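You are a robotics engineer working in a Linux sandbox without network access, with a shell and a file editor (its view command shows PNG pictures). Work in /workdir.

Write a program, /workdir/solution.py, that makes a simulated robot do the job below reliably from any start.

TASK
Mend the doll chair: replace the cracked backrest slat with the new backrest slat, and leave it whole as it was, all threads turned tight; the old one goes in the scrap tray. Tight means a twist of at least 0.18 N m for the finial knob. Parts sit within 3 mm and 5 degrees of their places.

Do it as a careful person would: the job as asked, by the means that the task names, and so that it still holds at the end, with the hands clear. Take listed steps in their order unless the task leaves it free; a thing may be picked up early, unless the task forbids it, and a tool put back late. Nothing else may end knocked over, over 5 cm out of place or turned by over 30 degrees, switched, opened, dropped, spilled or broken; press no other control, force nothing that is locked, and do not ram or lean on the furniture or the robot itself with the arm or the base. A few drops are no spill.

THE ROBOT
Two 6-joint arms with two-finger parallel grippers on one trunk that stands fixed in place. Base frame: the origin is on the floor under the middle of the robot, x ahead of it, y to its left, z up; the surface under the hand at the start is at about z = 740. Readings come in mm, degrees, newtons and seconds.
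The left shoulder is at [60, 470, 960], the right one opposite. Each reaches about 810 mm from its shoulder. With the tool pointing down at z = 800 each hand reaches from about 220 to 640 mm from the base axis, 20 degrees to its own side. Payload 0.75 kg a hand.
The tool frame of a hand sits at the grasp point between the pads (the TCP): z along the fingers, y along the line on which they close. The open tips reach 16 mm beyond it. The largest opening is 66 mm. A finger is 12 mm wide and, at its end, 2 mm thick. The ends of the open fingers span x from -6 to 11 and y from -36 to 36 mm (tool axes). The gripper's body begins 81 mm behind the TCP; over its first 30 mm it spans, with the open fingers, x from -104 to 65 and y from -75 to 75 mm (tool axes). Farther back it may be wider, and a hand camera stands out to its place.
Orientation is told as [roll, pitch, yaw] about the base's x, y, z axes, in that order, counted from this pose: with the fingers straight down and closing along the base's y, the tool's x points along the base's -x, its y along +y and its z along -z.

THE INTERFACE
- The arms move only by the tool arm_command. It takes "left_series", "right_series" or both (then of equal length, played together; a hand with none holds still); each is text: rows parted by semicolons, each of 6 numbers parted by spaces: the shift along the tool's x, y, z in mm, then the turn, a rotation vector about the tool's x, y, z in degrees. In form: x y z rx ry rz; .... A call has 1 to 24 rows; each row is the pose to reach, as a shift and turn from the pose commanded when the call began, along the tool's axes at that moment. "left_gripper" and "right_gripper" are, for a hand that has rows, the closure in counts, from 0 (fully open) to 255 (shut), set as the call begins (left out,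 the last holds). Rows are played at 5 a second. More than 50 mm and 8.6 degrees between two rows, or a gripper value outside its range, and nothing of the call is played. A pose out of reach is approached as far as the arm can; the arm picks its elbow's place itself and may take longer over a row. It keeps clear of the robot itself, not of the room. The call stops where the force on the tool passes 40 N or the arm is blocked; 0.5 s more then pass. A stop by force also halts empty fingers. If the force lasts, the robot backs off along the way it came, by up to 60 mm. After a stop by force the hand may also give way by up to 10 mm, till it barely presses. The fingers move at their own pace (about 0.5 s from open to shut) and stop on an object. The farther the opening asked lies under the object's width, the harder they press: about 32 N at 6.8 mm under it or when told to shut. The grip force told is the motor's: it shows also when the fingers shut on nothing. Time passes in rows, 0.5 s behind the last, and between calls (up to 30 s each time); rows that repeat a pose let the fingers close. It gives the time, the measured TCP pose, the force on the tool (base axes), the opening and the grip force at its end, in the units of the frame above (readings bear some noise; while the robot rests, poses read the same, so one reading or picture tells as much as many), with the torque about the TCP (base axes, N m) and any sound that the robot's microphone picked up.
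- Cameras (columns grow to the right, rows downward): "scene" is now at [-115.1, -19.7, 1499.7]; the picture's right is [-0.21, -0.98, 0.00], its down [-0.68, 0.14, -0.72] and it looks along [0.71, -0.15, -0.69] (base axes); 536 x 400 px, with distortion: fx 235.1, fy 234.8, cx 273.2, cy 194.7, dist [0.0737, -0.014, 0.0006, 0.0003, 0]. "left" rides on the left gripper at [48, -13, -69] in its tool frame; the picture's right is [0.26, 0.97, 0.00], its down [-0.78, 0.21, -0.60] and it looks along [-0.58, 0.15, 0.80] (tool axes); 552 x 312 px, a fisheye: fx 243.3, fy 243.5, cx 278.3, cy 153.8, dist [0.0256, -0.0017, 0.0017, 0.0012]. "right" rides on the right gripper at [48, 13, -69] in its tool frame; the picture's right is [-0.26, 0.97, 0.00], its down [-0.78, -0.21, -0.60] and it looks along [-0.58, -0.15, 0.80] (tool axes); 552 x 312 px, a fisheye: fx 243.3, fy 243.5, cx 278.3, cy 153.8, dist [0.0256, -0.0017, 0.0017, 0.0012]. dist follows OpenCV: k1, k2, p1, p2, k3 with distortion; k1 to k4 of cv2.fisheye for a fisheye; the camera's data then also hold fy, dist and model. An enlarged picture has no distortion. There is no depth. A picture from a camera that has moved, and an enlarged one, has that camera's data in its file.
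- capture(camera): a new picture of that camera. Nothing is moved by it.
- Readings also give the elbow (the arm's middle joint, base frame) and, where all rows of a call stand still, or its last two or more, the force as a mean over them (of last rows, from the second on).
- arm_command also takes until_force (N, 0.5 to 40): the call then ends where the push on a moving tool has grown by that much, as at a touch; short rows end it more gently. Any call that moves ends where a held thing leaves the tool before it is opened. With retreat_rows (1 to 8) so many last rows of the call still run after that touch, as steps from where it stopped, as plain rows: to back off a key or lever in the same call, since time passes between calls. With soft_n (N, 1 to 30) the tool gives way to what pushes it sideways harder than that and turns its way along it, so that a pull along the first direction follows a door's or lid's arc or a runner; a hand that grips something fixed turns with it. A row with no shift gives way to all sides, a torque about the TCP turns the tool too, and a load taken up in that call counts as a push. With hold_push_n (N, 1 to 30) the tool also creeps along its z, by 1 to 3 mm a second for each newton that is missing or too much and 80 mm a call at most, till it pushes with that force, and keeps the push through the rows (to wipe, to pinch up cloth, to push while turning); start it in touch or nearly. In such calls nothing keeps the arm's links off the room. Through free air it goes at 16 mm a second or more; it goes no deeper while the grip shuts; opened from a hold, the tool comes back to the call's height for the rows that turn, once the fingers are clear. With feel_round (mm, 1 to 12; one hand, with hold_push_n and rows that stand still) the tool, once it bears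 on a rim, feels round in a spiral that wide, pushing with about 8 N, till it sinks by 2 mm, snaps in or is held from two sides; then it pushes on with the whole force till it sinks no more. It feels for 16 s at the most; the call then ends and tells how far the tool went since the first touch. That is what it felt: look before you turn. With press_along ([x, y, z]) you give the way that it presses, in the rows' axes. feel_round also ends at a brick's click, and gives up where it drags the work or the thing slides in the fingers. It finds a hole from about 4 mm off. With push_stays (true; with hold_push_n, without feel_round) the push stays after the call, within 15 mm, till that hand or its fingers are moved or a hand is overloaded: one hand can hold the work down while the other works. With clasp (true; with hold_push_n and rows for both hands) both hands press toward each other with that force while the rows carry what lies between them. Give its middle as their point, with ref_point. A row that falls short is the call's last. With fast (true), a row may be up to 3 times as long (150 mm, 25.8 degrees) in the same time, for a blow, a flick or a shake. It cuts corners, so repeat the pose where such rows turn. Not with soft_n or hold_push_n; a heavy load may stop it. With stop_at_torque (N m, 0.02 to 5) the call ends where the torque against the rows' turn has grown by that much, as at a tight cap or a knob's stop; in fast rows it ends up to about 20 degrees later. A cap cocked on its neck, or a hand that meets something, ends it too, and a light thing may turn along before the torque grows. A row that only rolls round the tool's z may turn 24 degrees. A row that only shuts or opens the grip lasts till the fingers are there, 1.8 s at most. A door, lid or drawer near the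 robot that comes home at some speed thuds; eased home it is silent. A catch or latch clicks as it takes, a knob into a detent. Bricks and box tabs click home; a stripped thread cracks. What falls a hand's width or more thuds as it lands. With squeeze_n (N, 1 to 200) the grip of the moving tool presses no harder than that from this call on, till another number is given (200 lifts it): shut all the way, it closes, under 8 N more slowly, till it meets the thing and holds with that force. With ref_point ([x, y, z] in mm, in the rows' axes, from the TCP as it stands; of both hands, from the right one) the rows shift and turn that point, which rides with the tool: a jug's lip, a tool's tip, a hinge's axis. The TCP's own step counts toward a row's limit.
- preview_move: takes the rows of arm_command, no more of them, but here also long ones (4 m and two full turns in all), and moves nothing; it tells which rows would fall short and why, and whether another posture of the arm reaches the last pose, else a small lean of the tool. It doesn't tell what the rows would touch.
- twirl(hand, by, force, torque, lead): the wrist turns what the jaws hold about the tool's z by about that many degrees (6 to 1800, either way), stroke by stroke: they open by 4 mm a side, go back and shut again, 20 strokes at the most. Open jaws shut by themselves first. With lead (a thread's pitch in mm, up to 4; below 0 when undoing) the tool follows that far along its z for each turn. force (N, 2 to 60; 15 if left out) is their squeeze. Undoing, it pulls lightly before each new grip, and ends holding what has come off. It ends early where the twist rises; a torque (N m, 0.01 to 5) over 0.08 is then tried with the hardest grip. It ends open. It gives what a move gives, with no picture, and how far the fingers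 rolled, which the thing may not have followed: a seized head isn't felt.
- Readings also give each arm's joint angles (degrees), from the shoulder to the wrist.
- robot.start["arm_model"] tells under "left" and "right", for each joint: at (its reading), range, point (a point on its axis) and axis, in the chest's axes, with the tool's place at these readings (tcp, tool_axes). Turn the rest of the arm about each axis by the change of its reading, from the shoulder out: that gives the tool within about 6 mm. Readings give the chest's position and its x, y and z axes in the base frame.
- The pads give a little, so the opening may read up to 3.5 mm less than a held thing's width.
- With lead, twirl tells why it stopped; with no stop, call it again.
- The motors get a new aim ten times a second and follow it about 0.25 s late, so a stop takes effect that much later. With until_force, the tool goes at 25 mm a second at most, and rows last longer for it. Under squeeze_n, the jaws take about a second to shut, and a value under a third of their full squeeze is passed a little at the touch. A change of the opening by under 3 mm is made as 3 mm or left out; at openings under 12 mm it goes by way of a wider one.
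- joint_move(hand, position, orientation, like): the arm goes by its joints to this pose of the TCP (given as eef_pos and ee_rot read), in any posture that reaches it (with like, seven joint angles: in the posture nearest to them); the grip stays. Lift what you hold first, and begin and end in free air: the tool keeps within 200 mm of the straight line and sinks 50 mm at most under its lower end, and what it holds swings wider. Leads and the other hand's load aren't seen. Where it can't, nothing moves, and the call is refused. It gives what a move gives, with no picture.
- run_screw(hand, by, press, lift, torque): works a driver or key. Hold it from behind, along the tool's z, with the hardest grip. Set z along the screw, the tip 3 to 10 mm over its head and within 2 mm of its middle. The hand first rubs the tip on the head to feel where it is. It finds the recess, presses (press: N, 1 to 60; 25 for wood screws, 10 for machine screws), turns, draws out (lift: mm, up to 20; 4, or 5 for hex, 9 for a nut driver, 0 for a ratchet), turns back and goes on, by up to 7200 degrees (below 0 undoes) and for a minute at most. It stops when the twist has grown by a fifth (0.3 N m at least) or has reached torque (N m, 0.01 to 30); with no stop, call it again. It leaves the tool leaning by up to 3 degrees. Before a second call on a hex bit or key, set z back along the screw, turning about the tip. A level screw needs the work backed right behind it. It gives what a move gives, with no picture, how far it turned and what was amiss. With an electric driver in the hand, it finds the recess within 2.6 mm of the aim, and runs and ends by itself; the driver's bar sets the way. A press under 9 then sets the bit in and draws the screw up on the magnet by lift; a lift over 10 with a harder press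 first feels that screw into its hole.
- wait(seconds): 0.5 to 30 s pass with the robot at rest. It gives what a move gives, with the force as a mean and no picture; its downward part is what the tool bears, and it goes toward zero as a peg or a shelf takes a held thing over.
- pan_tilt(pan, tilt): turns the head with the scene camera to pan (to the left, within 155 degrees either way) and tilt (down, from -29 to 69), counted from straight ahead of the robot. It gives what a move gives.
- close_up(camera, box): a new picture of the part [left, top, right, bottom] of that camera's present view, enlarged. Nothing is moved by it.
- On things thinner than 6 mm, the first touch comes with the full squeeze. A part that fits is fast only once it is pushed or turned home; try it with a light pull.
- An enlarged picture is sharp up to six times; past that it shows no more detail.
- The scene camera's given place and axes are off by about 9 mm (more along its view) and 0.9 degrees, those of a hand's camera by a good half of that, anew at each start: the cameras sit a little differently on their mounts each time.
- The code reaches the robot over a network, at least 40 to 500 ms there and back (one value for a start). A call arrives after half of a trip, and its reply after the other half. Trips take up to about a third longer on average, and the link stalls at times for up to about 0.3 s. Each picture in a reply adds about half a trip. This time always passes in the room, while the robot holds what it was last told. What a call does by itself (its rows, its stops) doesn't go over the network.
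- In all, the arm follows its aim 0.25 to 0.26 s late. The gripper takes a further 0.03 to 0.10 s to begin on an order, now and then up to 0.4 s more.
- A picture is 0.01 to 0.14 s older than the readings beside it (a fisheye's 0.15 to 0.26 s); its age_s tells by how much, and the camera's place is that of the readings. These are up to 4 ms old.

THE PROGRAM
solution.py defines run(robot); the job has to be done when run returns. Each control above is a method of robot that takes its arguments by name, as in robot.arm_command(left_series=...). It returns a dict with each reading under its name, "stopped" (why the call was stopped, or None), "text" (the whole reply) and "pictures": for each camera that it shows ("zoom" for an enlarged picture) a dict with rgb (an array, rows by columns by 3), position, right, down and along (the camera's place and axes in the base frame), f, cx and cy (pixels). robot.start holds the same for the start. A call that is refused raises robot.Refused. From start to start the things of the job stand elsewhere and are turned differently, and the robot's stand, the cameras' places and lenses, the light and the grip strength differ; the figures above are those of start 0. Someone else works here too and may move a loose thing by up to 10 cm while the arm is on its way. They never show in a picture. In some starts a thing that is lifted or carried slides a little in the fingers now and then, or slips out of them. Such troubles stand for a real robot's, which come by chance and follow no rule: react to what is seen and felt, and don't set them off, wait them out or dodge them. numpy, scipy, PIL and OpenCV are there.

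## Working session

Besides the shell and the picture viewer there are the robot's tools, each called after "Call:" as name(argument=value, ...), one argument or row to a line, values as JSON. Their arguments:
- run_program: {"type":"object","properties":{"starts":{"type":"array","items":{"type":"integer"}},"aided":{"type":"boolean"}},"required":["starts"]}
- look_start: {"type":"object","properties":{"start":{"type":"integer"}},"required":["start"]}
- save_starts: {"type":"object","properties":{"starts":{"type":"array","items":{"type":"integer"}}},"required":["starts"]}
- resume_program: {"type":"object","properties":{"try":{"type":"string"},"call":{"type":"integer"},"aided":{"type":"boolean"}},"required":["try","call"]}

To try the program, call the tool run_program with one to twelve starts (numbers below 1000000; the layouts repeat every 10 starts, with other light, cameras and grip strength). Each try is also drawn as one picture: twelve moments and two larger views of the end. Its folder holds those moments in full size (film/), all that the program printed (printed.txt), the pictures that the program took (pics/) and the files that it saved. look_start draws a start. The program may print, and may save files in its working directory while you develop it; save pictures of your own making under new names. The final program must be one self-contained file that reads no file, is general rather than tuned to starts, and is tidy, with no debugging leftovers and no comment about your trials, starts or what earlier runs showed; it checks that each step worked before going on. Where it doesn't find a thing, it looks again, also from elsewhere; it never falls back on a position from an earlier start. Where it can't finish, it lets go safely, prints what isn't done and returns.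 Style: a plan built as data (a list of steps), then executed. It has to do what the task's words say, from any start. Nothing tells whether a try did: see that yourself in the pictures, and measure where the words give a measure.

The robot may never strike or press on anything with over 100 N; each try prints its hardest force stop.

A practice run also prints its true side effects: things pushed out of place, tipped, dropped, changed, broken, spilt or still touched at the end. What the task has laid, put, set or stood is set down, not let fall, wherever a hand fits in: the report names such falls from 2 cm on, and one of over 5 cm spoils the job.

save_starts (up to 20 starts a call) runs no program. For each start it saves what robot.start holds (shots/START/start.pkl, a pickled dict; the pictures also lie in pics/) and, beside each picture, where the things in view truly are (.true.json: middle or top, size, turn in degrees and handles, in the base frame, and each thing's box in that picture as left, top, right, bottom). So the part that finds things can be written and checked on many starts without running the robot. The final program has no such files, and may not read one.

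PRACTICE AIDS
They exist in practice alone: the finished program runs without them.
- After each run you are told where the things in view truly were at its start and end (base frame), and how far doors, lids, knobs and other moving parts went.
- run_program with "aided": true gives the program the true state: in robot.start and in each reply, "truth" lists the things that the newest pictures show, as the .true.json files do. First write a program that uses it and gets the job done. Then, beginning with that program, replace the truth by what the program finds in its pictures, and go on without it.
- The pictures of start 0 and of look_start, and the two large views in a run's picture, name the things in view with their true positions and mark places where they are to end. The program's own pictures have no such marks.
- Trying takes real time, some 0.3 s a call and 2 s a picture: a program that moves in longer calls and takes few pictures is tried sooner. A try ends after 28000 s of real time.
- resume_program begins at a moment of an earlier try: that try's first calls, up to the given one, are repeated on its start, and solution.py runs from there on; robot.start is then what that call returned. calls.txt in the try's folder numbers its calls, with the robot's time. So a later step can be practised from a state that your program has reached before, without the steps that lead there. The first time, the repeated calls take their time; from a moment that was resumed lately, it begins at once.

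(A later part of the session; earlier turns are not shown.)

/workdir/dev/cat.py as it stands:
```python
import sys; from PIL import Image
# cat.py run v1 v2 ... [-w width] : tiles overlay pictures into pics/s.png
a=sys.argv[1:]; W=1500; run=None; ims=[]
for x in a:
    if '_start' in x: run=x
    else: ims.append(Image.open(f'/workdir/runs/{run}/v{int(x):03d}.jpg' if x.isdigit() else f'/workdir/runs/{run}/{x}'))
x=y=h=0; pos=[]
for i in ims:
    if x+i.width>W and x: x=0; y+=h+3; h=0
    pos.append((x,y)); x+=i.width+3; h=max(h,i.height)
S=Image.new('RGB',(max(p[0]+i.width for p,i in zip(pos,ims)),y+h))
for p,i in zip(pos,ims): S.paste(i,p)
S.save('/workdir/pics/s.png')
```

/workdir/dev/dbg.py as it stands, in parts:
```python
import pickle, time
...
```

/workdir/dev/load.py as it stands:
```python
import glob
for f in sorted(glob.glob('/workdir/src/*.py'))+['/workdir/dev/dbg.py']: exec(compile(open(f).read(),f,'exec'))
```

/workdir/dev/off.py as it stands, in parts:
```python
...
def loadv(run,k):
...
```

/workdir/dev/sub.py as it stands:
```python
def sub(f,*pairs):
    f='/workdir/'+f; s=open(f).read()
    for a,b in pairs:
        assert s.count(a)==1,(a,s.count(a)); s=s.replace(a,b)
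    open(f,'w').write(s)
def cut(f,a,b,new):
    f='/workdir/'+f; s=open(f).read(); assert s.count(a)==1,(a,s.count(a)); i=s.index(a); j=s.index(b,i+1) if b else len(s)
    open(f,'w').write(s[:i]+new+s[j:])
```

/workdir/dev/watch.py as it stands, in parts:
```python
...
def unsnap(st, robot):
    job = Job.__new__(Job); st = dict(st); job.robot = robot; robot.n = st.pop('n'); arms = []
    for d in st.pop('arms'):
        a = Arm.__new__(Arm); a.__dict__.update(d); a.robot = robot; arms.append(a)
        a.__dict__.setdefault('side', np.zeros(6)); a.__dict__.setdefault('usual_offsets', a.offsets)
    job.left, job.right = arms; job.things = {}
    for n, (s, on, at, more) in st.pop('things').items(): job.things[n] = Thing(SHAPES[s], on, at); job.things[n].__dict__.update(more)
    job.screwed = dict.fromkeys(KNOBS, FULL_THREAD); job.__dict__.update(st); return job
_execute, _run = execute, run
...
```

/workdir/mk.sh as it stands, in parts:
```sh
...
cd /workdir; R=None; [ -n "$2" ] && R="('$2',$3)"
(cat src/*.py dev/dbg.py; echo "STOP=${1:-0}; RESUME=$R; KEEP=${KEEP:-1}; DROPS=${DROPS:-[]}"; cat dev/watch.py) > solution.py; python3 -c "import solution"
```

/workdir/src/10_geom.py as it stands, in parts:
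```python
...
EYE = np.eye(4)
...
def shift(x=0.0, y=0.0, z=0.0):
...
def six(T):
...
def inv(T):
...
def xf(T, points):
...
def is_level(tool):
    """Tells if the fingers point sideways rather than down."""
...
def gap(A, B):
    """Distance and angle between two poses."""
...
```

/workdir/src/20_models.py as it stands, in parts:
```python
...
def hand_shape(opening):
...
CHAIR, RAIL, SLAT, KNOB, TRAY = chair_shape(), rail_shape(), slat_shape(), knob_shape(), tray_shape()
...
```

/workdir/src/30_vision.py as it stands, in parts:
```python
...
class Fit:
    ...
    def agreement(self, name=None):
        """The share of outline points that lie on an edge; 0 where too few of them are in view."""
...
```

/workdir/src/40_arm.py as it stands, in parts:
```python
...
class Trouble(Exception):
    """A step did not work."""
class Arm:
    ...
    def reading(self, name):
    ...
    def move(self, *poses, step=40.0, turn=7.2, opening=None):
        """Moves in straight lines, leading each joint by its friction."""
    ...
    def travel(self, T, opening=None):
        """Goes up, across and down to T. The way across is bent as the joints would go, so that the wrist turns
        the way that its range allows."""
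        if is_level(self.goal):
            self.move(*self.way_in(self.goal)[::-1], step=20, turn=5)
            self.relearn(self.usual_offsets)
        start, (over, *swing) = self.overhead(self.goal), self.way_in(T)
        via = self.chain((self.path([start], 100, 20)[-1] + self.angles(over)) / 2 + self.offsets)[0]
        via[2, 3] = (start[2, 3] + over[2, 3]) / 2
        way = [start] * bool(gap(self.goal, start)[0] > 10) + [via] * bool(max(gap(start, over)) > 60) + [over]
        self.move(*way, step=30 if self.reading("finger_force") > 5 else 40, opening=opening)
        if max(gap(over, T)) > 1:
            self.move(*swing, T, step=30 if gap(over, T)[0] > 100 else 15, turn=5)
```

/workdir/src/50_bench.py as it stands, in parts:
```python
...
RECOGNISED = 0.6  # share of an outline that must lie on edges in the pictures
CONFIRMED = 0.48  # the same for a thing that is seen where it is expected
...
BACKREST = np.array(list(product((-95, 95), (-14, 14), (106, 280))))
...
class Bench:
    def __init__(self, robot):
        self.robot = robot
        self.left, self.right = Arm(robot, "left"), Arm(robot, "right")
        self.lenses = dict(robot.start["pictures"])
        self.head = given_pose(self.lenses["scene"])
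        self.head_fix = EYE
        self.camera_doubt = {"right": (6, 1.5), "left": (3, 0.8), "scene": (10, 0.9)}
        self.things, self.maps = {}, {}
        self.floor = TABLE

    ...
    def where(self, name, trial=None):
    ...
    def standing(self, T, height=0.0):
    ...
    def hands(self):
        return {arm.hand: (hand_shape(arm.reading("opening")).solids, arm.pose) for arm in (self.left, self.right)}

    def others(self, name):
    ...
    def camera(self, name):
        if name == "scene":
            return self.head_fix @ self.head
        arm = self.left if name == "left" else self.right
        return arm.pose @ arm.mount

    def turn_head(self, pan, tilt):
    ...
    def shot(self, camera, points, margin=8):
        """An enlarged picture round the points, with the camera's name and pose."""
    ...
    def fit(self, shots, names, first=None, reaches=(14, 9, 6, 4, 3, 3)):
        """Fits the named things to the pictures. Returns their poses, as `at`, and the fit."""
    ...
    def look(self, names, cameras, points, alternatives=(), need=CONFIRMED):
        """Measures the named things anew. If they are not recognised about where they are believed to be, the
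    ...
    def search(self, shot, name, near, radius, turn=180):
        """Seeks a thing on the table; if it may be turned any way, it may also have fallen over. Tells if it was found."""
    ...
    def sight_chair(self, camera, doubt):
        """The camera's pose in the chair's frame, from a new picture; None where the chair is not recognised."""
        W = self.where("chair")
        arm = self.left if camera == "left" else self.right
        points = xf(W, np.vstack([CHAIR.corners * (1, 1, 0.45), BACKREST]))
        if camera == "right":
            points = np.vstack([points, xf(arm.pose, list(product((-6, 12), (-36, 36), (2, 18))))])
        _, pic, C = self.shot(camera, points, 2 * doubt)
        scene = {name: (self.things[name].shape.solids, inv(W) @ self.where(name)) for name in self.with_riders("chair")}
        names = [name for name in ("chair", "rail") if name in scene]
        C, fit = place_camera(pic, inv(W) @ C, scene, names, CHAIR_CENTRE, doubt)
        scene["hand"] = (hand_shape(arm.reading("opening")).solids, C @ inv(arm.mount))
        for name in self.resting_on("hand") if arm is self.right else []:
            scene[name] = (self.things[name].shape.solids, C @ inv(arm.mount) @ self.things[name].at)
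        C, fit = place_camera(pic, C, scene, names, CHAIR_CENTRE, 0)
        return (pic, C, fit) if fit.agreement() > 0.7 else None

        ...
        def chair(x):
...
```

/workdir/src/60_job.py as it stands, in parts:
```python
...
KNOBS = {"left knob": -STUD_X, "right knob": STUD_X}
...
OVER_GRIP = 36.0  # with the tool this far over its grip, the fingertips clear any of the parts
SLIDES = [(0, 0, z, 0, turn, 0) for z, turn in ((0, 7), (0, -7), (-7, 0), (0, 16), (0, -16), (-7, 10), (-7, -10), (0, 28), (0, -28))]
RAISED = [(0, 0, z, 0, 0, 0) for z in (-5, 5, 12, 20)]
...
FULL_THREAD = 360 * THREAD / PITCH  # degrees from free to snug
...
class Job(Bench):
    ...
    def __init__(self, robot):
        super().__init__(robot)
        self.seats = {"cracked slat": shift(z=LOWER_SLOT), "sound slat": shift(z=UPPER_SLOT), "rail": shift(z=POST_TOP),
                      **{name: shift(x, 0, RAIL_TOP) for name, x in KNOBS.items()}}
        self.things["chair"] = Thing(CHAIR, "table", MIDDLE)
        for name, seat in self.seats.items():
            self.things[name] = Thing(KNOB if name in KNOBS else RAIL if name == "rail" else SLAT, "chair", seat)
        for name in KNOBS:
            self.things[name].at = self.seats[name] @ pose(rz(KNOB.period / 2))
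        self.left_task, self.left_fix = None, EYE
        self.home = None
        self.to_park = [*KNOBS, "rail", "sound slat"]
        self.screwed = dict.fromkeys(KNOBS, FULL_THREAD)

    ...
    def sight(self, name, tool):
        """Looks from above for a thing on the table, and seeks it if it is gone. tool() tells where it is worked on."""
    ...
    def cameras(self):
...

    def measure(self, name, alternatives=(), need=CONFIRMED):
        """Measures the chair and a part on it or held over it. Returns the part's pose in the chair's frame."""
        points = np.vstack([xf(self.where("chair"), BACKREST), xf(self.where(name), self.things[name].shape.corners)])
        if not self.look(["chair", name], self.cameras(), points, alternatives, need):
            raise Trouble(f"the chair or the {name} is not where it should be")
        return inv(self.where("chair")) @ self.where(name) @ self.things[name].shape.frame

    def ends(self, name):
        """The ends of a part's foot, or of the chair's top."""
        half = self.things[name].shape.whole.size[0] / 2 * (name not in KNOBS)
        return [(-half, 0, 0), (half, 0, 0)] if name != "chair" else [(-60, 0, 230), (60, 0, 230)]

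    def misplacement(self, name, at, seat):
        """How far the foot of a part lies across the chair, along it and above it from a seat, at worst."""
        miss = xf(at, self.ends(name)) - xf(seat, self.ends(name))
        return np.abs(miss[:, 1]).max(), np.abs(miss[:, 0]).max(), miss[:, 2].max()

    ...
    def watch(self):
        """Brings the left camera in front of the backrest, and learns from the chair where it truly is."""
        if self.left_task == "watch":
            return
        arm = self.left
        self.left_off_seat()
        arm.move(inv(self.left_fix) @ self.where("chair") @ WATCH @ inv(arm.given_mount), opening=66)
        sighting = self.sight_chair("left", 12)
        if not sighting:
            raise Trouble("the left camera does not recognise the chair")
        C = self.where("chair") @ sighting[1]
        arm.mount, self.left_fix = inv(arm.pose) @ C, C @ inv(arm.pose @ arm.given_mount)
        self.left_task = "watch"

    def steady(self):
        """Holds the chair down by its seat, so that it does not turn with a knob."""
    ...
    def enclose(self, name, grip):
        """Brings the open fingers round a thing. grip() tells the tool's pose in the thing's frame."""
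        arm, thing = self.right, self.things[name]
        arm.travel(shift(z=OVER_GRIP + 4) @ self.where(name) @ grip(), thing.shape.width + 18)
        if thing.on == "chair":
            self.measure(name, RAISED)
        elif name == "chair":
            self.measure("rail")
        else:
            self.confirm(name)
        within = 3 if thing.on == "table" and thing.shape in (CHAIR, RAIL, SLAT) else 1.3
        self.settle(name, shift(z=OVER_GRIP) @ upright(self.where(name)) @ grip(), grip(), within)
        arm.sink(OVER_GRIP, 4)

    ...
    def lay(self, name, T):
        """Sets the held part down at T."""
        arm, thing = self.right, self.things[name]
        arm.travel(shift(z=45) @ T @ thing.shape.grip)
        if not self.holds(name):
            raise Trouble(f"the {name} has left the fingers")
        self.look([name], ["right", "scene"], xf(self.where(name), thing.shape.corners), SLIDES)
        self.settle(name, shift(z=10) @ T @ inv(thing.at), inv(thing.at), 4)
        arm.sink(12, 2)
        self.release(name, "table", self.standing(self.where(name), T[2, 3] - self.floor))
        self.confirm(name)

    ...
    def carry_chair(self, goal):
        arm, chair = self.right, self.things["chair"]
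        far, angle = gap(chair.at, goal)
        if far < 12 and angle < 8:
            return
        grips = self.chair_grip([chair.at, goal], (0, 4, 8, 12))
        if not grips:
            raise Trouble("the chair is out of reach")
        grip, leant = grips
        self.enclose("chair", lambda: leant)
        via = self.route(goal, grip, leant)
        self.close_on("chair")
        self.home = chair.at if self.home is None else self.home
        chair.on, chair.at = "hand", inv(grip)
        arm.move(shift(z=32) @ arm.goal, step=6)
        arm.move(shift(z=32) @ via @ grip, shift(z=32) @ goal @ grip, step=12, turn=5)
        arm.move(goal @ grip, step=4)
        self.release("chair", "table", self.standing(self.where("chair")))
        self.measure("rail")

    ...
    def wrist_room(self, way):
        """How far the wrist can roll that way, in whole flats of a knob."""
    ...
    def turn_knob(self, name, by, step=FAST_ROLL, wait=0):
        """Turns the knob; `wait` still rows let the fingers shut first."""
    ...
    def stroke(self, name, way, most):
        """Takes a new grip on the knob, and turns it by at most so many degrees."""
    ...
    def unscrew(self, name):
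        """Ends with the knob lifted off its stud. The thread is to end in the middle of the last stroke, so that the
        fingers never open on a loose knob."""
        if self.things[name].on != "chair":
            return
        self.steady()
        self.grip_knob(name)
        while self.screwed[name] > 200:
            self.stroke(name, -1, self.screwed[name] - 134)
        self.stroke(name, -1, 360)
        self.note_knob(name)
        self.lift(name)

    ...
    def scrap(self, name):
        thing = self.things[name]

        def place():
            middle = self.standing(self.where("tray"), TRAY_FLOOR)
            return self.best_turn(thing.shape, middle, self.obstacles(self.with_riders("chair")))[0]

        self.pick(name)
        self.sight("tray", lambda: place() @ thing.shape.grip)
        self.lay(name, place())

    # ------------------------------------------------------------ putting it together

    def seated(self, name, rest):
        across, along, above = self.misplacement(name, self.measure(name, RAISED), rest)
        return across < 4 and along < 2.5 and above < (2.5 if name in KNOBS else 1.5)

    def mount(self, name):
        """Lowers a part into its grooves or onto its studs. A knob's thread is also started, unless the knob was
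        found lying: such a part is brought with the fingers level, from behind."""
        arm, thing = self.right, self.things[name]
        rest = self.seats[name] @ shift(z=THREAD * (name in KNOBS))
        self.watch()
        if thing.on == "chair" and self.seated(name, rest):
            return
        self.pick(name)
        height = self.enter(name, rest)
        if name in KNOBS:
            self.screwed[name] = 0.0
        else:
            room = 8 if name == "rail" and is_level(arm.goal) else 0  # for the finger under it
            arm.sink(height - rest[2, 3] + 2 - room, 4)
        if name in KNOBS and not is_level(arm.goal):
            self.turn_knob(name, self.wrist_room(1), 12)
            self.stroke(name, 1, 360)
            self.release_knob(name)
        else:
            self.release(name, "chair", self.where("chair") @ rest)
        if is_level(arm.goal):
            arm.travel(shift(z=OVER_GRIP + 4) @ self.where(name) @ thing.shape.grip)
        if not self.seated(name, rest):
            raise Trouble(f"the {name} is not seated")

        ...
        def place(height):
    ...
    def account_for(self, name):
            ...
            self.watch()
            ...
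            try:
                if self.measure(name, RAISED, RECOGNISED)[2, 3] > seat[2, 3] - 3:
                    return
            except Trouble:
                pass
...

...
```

```bash
cd /workdir; python3 - <<'E'
exec(open('dev/sub.py').read())
cut('src/60_job.py','''    def measure(self, name''','''    def ends(self''','''    def measure(self, name, alternatives=(), need=CONFIRMED):
        """Measures the chair and a part on it or held over it. Returns the part's pose in the chair's frame."""
        thing, believed = self.things[name], self.things[name].at
        for again in (False, True):
            if again:
                last = self.standing(self.where("chair"))
                self.search(self.shot("scene", xf(last, CHAIR.corners), 12), "chair", last, 15, 10)
            points = np.vstack([xf(self.where("chair"), BACKREST), xf(self.where(name), thing.shape.corners)])
            seen = self.look(["chair", name], self.cameras(), points, alternatives, need)
            at = inv(self.where("chair")) @ self.where(name) @ thing.shape.frame
            if seen and at[2, 3] > self.seats[name][2, 3] - 4:
                return at
            thing.at = believed
        raise Trouble(f"the chair or the {name} is not where it should be")

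''')
sub('src/60_job.py',
('''                if self.measure(name, RAISED, RECOGNISED)[2, 3] > seat[2, 3] - 3:
                    return
''','''                self.measure(name, RAISED, RECOGNISED)
                return
'''),
('''            self.turn_knob(name, self.wrist_room(1), 12)
            self.stroke(name, 1, 360)
''','''            self.steady()
            self.turn_knob(name, self.wrist_room(1), 12)
            self.stroke(name, 1, 360)
'''))
E
python3 dev/cat.py 034_start39 5; cp pics/s.png pics/s1.png; python3 dev/cat.py 034_start39 5 034_start31 5 034_start35 5
```

```text
(no output)
```

View /workdir/pics/s.png

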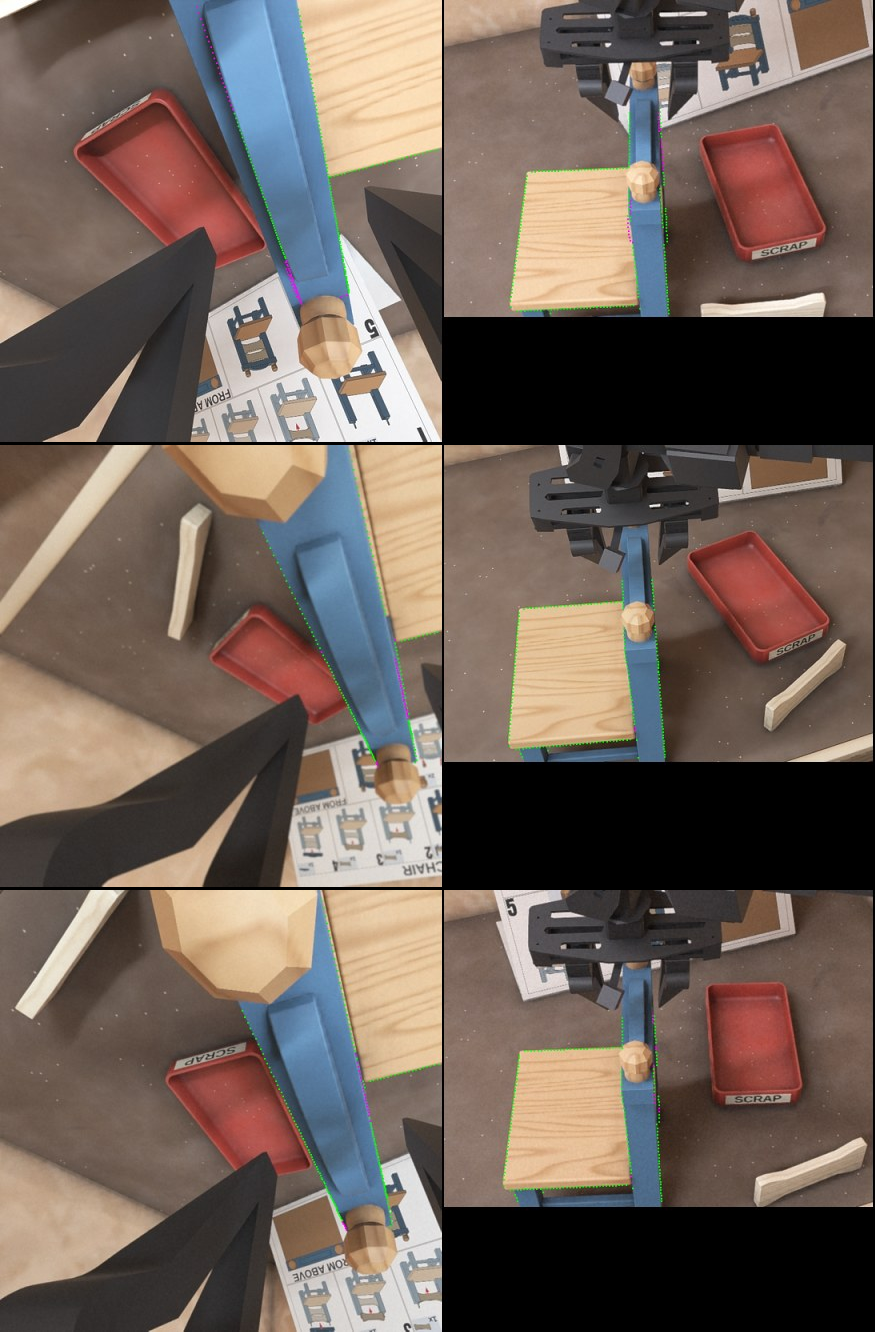

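```bash
cd /workdir; cat > dev/h5.py <<'E'
exec(open('/workdir/dev/off.py').read())
job,shots,names,before=loadv('034_start39',5)
job.things['rail'].at=before['rail']
at,f=job.fit(shots,names); print(f.tally, six(at['rail']), six(at['chair']))
job.things['chair'].at=before['chair']
print(job.search(shots[1],'chair',job.standing(before['chair']),15,10), six(job.where('chair')))
at,f=job.fit(shots,names); print(f.tally, six(at['rail']), six(at['chair']))
E
python3 dev/h5.py; grep -h -o "sight left [0-9.]*" runs/034*/dev.txt runs/028*/dev.txt | sort | uniq -c | head -12; grep -n "sight left 0.7" runs/034*/dev.txt; ls runs/034_start32 | head; ls runs/034_start32/pics | wc -l; grep -n "^30[4-9] \|^31[01] " runs/034_start32/calls.txt | cut -c1-150
```

```text
{(0, 'chair'): array([24, 24]), (0, 'rail'): array([151, 153]), (1, 'chair'): array([137, 147]), (1, 'rail'): array([40, 42])} [ -0.33   0.43 223.08   1.62   0.38  -0.26] [ 379.23 -143.16  736.83    0.13   -0.15  165.9 ]
True [ 378.76 -142.83  737.89    0.11   -0.32  165.77]
{(0, 'chair'): array([24, 24]), (0, 'rail'): array([152, 156]), (1, 'chair'): array([135, 143]), (1, 'rail'): array([35, 44])} [ -1.24  -0.05 222.63   0.39   0.39  -0.24] [ 378.82 -142.96  737.45    0.15   -0.21  165.88]
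      8 sight left 
      1 sight left 0.71
      1 sight left 0.75
      2 sight left 0.76
      1 sight left 0.77
      1 sight left 0.8
      1 sight left 0.81
      2 sight left 0.82
      2 sight left 0.83
      3 sight left 0.84
      2 sight left 0.85
      3 sight left 0.86
runs/034_start32/dev.txt:60:    sight left 0.76
runs/034_start32/dev.txt:114:    sight left 0.71
runs/034_start33/dev.txt:62:    sight left 0.77
runs/034_start44/dev.txt:60:    sight left 0.76
calls.txt
dev.txt
film
film.png
log.pkl
pics
printed.txt
solution.py
step01.pkl
step02.pkl
386
304:304 659.2 s arm_command
305:305 661.7 s arm_command
306:306 662.1 s close_up
307:307 666.9 s arm_command
308:308 667.2 s close_up
309:309 669.8 s arm_command
310:310 670.2 s close_up
311:311 672.2 s arm_command
```

```bash
cd /workdir; ls runs/034_start32/pics | grep -E "^(306|14[0-9]|13[0-9])" | head; python3 dev/cat.py 034_start32 32 62 034_start33 32
```

```text
133_zoom.json
133_zoom.png
136_zoom.json
136_zoom.png
140_zoom.json
140_zoom.png
143_zoom.json
143_zoom.png
147_zoom.json
147_zoom.png
```

View /workdir/pics/s.png

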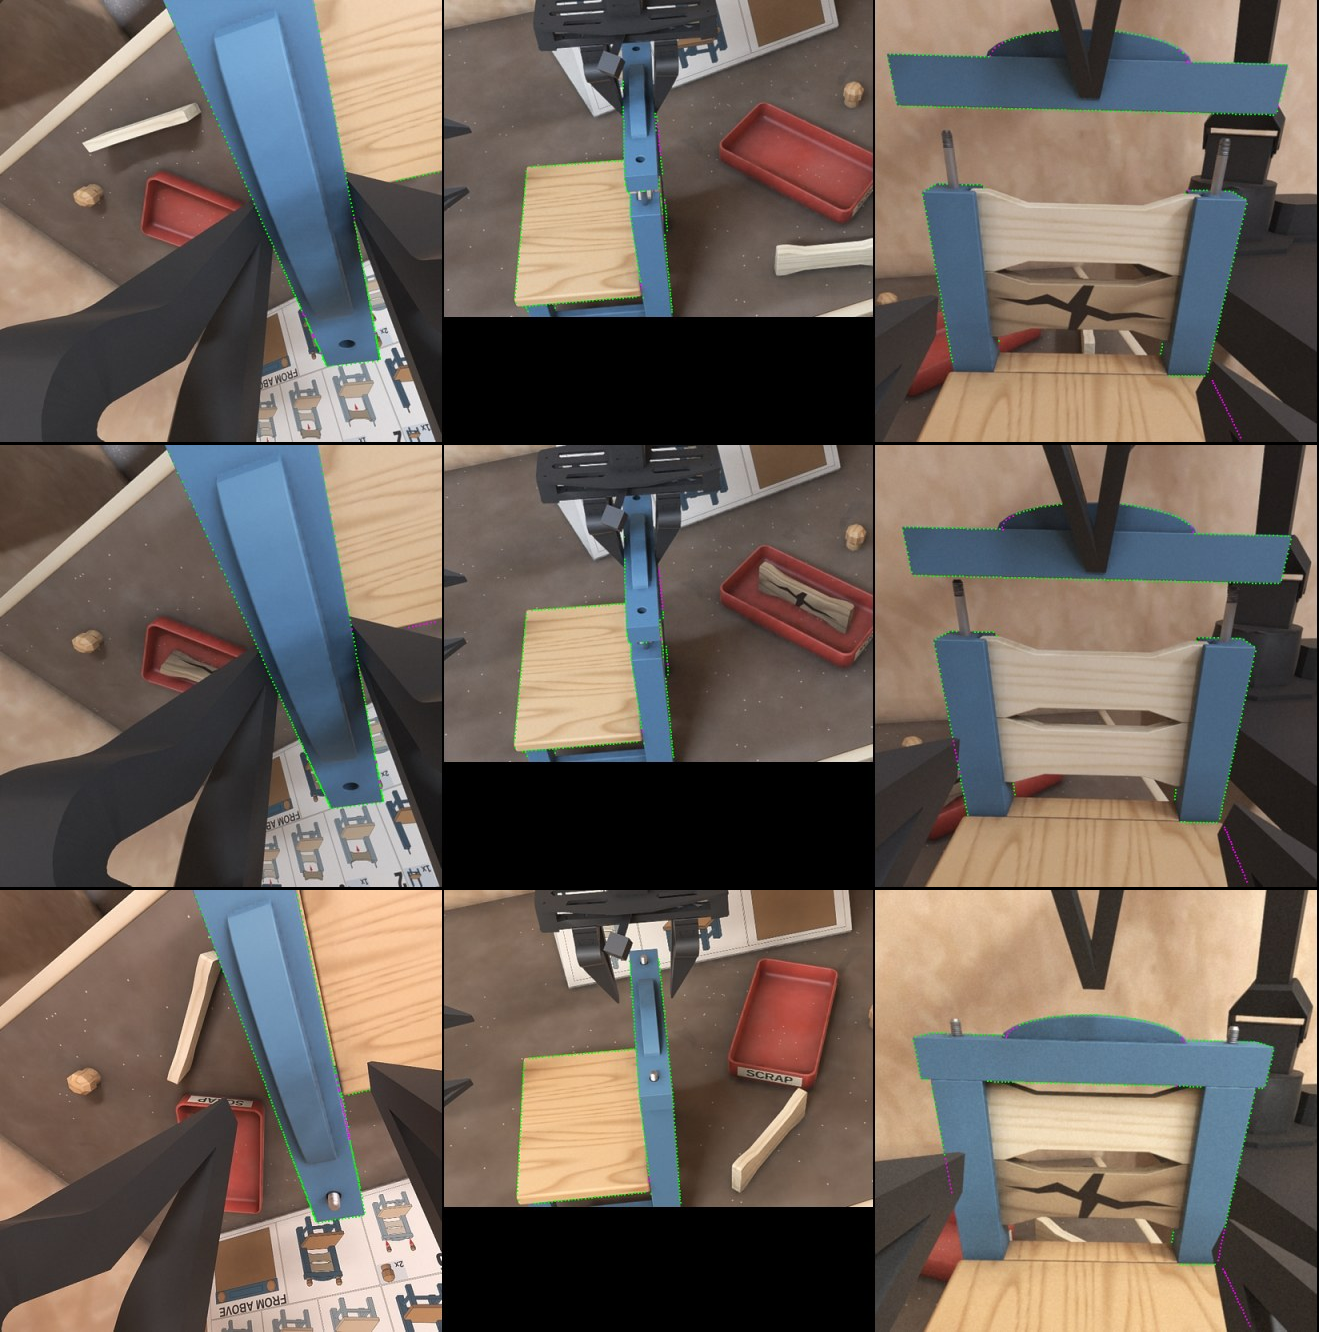

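```bash
cd /workdir; python3 - <<'E'
exec(open('dev/sub.py').read())
sub('src/50_bench.py',
('''        self.head_fix = EYE
''','''        self.head_fix = self.left_fix = EYE  # from what the head and the left arm read to the right arm's frame
'''),
('''        return {arm.hand: (hand_shape(arm.reading("opening")).solids, arm.pose) for arm in (self.left, self.right)}
''','''        return {arm.hand: (hand_shape(arm.reading("opening")).solids, self.camera(arm.hand) @ inv(arm.mount))
                for arm in (self.left, self.right)}
'''),
('''        arm = self.left if name == "left" else self.right
        return arm.pose @ arm.mount
''','''        if name == "left":
            return self.left_fix @ self.left.pose @ self.left.mount
        return self.right.pose @ self.right.mount
'''),
('fit.agreement() > 0.7 else None','fit.agreement() > RECOGNISED + 0.05 else None'))
sub('src/60_job.py',
('''        self.left_task, self.left_fix = None, EYE
        self.home = None
''','''        self.left_task = self.home = None
'''),
('''WATCH @ inv(arm.given_mount), opening=66)''','''WATCH @ inv(arm.mount), opening=66)'''),
('''        C = self.where("chair") @ sighting[1]
        arm.mount, self.left_fix = inv(arm.pose) @ C, C @ inv(arm.pose @ arm.given_mount)
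''','''        self.left_fix = self.where("chair") @ sighting[1] @ inv(arm.pose @ arm.mount)
'''),
('''    def ends(self, name):''','''    def measure_chair(self):
        """Measures the whole chair. From above it shows mostly its rail, which is then screwed down."""
        self.measure("rail")
        self.things["rail"].at = self.seats["rail"]

    def ends(self, name):'''),
('''        elif name == "chair":
            self.measure("rail")''','''        elif name == "chair":
            self.measure_chair()'''),
('''self.standing(self.where("chair")))
        self.measure("rail")''','''self.standing(self.where("chair")))
        self.measure_chair()'''),
('''        self.sight("tray", lambda: place() @ thing.shape.grip)
        self.lay(name, place())
''','''        self.sight("tray", lambda: place() @ thing.shape.grip)
        self.right.travel(shift(z=OVER_PLACE) @ place() @ thing.shape.grip)
        if not self.look(["tray"], ["right", "scene"], xf(self.where("tray"), TRAY.corners)):
            raise Trouble("the tray is not where it was seen")
        self.lay(name, place())
        if (np.abs(xf(inv(self.where("tray")) @ self.where(name), thing.shape.corners)) > TRAY.size / 2)[:, :2].any():
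            raise Trouble(f"the {name} is not in the tray")
'''),
('''        arm.travel(shift(z=45) @ T @ thing.shape.grip)''','''        arm.travel(shift(z=OVER_PLACE) @ T @ thing.shape.grip)'''),
('''SLIDES = [''','''OVER_PLACE = 45.0  # a part this far over its place clears the tray's rim
SLIDES = ['''))
sub('src/40_arm.py',
('''        if is_level(self.goal):
            self.move(*self.way_in''','''        if max(gap(self.goal, T)) < 15:
            return self.move(T, step=15, turn=5, opening=opening)
        if is_level(self.goal):
            self.move(*self.way_in'''))
sub('dev/watch.py',("job.screwed = dict.fromkeys(KNOBS, FULL_THREAD); job.__dict__.update(st); return job","job.screwed = dict.fromkeys(KNOBS, FULL_THREAD); job.__dict__.update(st); job.left.mount = job.left.given_mount; return job"))
E
grep -n "given_mount" src/*.py; ls dev/g*.py; cat dev/g5.py | head -50
```

```text
src/40_arm.py:30:        self.mount = self.given_mount = inv(self.read) @ given_pose(self.lens)
src/50_bench.py:210:                camera = inv(chair(x)) @ arm.chain(q + x[10:])[0] @ arm.given_mount @ se3(x[4:10])
src/50_bench.py:218:        fit = Fit(lambda v: [(pic, arm.given_mount @ se3(x[4:10] + v), scene, ["tips"]) for pic, scene in ends],
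src/50_bench.py:223:        arm.usual_offsets, arm.mount = x[10:], arm.given_mount @ se3(x[4:10])
dev/g1.py
dev/g2.py
dev/g3.py
dev/g4.py
dev/g5.py
dev/g6.py
exec(open('/workdir/dev/off.py').read())
for s in (20,21,22,23):
    job=unsnap(pickle.load(open(f'/workdir/runs/025_start{s}/step03.pkl','rb')),types.SimpleNamespace())
    t=time.time(); W=job.where('chair'); goal=job.work_place()
    for W2 in (W, flat(453,-55,-67,job.floor), flat(463,-45,-67,job.floor), flat(484,-94,-89,job.floor)):
        job.things['chair'].at=W2
        g=job.chair_grip([W2,goal],(0,4,8,12))
        if not g: print('none'); continue
        try: via=job.route(goal,*g)
        except Trouble as e: via=None
        places = [shift(x, y) @ W2 for x, y in product(range(-30, 31, 10), repeat=2) if np.hypot(x, y) < 33]
        places.sort(key=lambda T: 0.05 * gap(T, W2)[0] - min(job.chair_room(T), 5))
        back=next((T for T in places if job.chair_grip([T, goal])),None)
        print(s,W2[:2,3],six(inv(CHAIR.grip)@g[1])[3:], via is not None and via[:2,3], back is not None and back[:2,3]-W2[:2,3], round(time.time()-t,1))
```

```bash
cd /workdir; ls; wc -l src/*; cat build.sh mk.sh; cat src/10_geom* src/20_models*
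```

```text
build.sh
dev
mk.sh
pics
runs
sheet.py
shots
solution.py
src
src_bak_ctx4
src_bak_ctx5
start0
   92 src/10_geom.py
  138 src/20_models.py
  288 src/30_vision.py
  211 src/40_arm.py
  275 src/50_bench.py
  651 src/60_job.py
   56 src/70_plan.py
 1711 total
#!/bin/bash
# build.sh [extra files] : concatenates the sources into solution.py
cd /workdir; cat src/*.py "$@" > solution.py
#!/bin/bash
# [DROPS='[(step,frac,tilt,low)]'] mk.sh STOP [RESUME_RUN STEP] : builds the development version
cd /workdir; R=None; [ -n "$2" ] && R="('$2',$3)"
(cat src/*.py dev/dbg.py; echo "STOP=${1:-0}; RESUME=$R; KEEP=${KEEP:-1}; DROPS=${DROPS:-[]}"; cat dev/watch.py) > solution.py; python3 -c "import solution"
from itertools import product

import cv2
import numpy as np
from scipy.optimize import least_squares
from scipy.spatial import ConvexHull
from scipy.spatial.transform import Rotation

TABLE = 740.0
DOWN = np.diag([-1.0, 1.0, -1.0])  # tool axes with the fingers straight down, at yaw 0
EYE = np.eye(4)


# ---------------------------------------------------------------- poses (mm, degrees)

def pose(R=None, p=(0, 0, 0)):
    T = np.eye(4)
    if R is not None:
        T[:3, :3] = R
    T[:3, 3] = p
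    return T


def rot(v):
    return cv2.Rodrigues(np.radians(np.asarray(v, float)))[0]


def rotvec(R):
    return Rotation.from_matrix(R).as_rotvec(degrees=True)


def rz(angle):
    return rot((0, 0, angle))


def shift(x=0.0, y=0.0, z=0.0):
    return pose(p=(x, y, z))


def se3(v):
    return pose(rot(v[3:6]), v[:3])


def six(T):
    return np.r_[T[:3, 3], rotvec(T[:3, :3])]


def inv(T):
    return pose(T[:3, :3].T, -T[:3, :3].T @ T[:3, 3])


def xf(T, points):
    return np.asarray(points, float) @ T[:3, :3].T + T[:3, 3]


def unit(v):
    return v / (np.linalg.norm(v, axis=-1, keepdims=True) + 1e-12)


def wrap(angle):
    return (angle + 180.0) % 360.0 - 180.0


def yaw_of(T):
    return float(np.degrees(np.arctan2(T[1, 0], T[0, 0])))


def is_level(tool):
    """Tells if the fingers point sideways rather than down."""
    return tool[2, 2] > -0.6


def flat(x, y, yaw, z=TABLE):
    return pose(rz(yaw), (x, y, z))


def upright(T):
    """T without the slight lean that measuring gives it."""
    return flat(T[0, 3], T[1, 3], yaw_of(T), T[2, 3])


def between(A, B, u):
    turn = rotvec(B[:3, :3] @ A[:3, :3].T)
    return pose(rot(turn * u) @ A[:3, :3], A[:3, 3] + u * (B[:3, 3] - A[:3, 3]))


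def gap(A, B):
    """Distance and angle between two poses."""
    d = six(inv(A) @ B)
    return np.linalg.norm(d[:3]), np.linalg.norm(d[3:])


# ---------------------------------------------------------------- shapes of the things

BOARD, WALL, BLUE, OAK, PALE, DARK, RED, STEEL = range(8)  # kinds of surface


class Solid:
    """A convex piece: its face planes, and its edges with the normals of the faces that meet there."""

    def __init__(self, points, kind, bevel=0.0, track=True):
        self.points = np.asarray(points, float)
        self.kind, self.bevel, self.track = kind, bevel, track
        hull = ConvexHull(self.points)
        eq = hull.equations
        self.planes = eq[np.unique(np.round(eq, 4) + 0.0, axis=0, return_index=True)[1]]
        edges = []
        for i, triangle in enumerate(hull.simplices):
            for k, j in enumerate(hull.neighbors[i]):
                if j > i and eq[i, :3] @ eq[j, :3] < 0.9999:
                    a, b = np.delete(triangle, k)
                    edges.append([self.points[a], self.points[b], eq[i, :3], eq[j, :3]])
        self.edges = np.array(edges)


def box(xs, ys, zs, kind, bevel=0.0, track=True):
    return Solid([(x, y, z) for x in xs for y in ys for z in zs], kind, bevel, track)


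def prism(xz, ys, kind):
    return Solid([(x, y, z) for x, z in xz for y in ys], kind)


def lathe(profile, sides, kind):
    angles = (np.arange(sides) + 0.5) * 2 * np.pi / sides
    return Solid([(r * np.cos(a), r * np.sin(a), z) for r, z in profile for a in angles], kind)


class Shape:
    """A thing made of convex pieces, standing on z = 0. It looks the same after a turn by `period`.
    It is held with the tool at `grip`, and the fingers then read about `width`."""

    def __init__(self, solids, period=360, grip=(0, 0, 0), width=0.0):
        self.solids, self.period, self.width = solids, period, width
        self.grip = pose(rz(180) @ DOWN, grip)
        self.blocks = np.array([(solid.points.min(0), solid.points.max(0)) for solid in solids])
        low, high = self.blocks[:, 0].min(0), self.blocks[:, 1].max(0)
        self.corners = np.array(list(product(*zip(low, high))))
        self.middle, self.size = (low + high) / 2, high - low
        self.skin = np.vstack([np.linspace(a, b, 2 + int(np.linalg.norm(b - a) / 14))
                               for solid in solids for a, b in solid.edges[:, :2]])
        self.whole, self.frame, self.stances = self, EYE, [self]

    def may_fall_over(self, yaw, period, grip, width):
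        """Adds the stance of the thing on its side: a shape of its own, in which the standing one is at `frame`."""
        frame = shift(z=self.size[1] / 2) @ pose(rz(yaw) @ rot((90, 0, 0))) @ shift(z=-self.middle[2])
        solids = [Solid(xf(frame, solid.points), solid.kind, solid.bevel) for solid in self.solids]
        lying = Shape(solids, period, grip, width)
        lying.whole, lying.frame, lying.stances = self, frame, self.stances
        self.stances.append(lying)
        return self


def clearance(points, obstacles):
    """From the nearest of the points to the boxes round the pieces of the obstacles, each a shape and a pose."""
    least = np.inf
    for shape, T in obstacles:
        local = xf(inv(T), points)[:, None]
        beyond = np.maximum(np.maximum(shape.blocks[:, 0] - local, local - shape.blocks[:, 1]), 0)
        least = min(least, np.sqrt((beyond ** 2).sum(2).min()))
    return least


def chair_shape():
    """The origin lies under the middle of the backrest, x runs along it, and the seat points to -y."""
    solids = [box((-92, 92), (-142, -14.5), (92, 106), OAK, 2.7),
              box((-61, 61), (-14.5, 14), (92, 106), OAK, track=False),
              box((-64, 64), (-129, -119), (38, 52), BLUE, track=False),
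              box((-61, 61), (-5, 5), (38, 52), BLUE, track=False)]
    for s in (-1, 1):
        solids += [box((s * 61, s * 89), (-14, 14), (0, 221), BLUE, 0.3),
                   box((s * 64, s * 86), (-135, -113), (0, 92), BLUE, 0.3),
                   box((s * 70, s * 80), (-113, -14), (38, 52), BLUE, track=False),
                   box((s * 72, s * 78), (-3, 3), (221, 249), STEEL, track=False)]
    return Shape(solids, 360, (-4, 0, 241), 27.0)


def rail_shape():
    ridge = [(48 * np.cos(a), 20 + 11.5 * np.sin(a)) for a in np.linspace(0, np.pi, 11)]
    solids = [box((-94, 94), (-14, 14), (0, 20), BLUE, 0.3), prism(ridge, (-7, 7), BLUE)]
    return Shape(solids, 180, (-4, 0, 22), 27.0).may_fall_over(0, 360, (-4, 0, 21), 30.5)


def slat_shape():
    flare = ((34, 16), (56, 23), (66, 23), (68, 21))
    ends = [prism([(s * x, 23 + t * z) for x, z in flare for t in (-1, 1)], (-6, 6), PALE) for s in (-1, 1)]
    solids = [box((-34, 34), (-6, 6), (7, 39), PALE)] + ends
    return Shape(solids, 180, (-4, 0, 44), 10.6).may_fall_over(0, 180, (-4, 0, 14), 31.0)


def knob_shape():
    head = lathe([(10, 11), (14, 14), (14, 26.3), (9.5, 31.6), (1, 34)], 8, OAK)
    solids = [head, lathe([(11, 0), (11, 3), (10.5, 7), (9.6, 11)], 16, OAK)]
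    return Shape(solids, 45, (0, 0, 27), 25.0).may_fall_over(90, 360, (-1, 0, 21), 25.0)


def tray_shape():
    def ring(inset, z):
        x, y = 100 - inset, 55 - inset
        half = [(x - 7, -y), (x, 7 - y), (x, y - 7), (x - 7, y)]
        return [(s * a, s * b, z) for s in (1, -1) for a, b in half]

    rings = np.array([ring(0, 30), ring(3, 30), ring(2, 2), ring(5, 2)])
    walls = [Solid(np.vstack([rings[:, k - 1], rings[:, k]]), RED) for k in range(8)]
    return Shape([Solid(ring(4, 0) + ring(4, 4), RED, track=False)] + walls, 180)


def finger(side, opening, length, track):
    """The end of a finger, in the tool's frame, back to `length` mm from its tip."""
    u = length / 20.0
    sections = [((-0.93, 9.1), (-0.09, 1.49), 16.93),
                ((-0.93 - 7.42 * u, 9.1 + 3.32 * u), (-0.09 + 2.0 * u, 1.49 + 10.27 * u), 16.93 - length)]
    return Solid([(x, side * (opening / 2 + y), z) for xs, ys, z in sections for x in xs for y in ys], DARK, 0.0, track)


def hand_shape(opening):
    blocks = [((-28, 28), (-76, 76), (-113, -80)), ((-106, -25), (-26, 26), (-145, -80)),
              ((-28, 28), (-32, 32), (-235, -110)), ((25, 68), (-28, 28), (-110, -80))]
    blocks += [((-20, 20), (s * opening / 2, s * (opening / 2 + 34)), (-80, -30)) for s in (-1, 1)]
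    fingers = [finger(side, opening, 60.0, False) for side in (-1, 1)]
    return Shape([box(*block, DARK, track=False) for block in blocks] + fingers)


CHAIR, RAIL, SLAT, KNOB, TRAY = chair_shape(), rail_shape(), slat_shape(), knob_shape(), tray_shape()
HAND = hand_shape(44)
LOWER_SLOT, UPPER_SLOT, POST_TOP, RAIL_TOP, STUD_TIP = 128.0, 174.0, 221.0, 241.0, 249.0  # heights on the chair
STUD_X, THREAD, PITCH = 75.0, 6.0, 1.0
TRAY_FLOOR = 4.0
```

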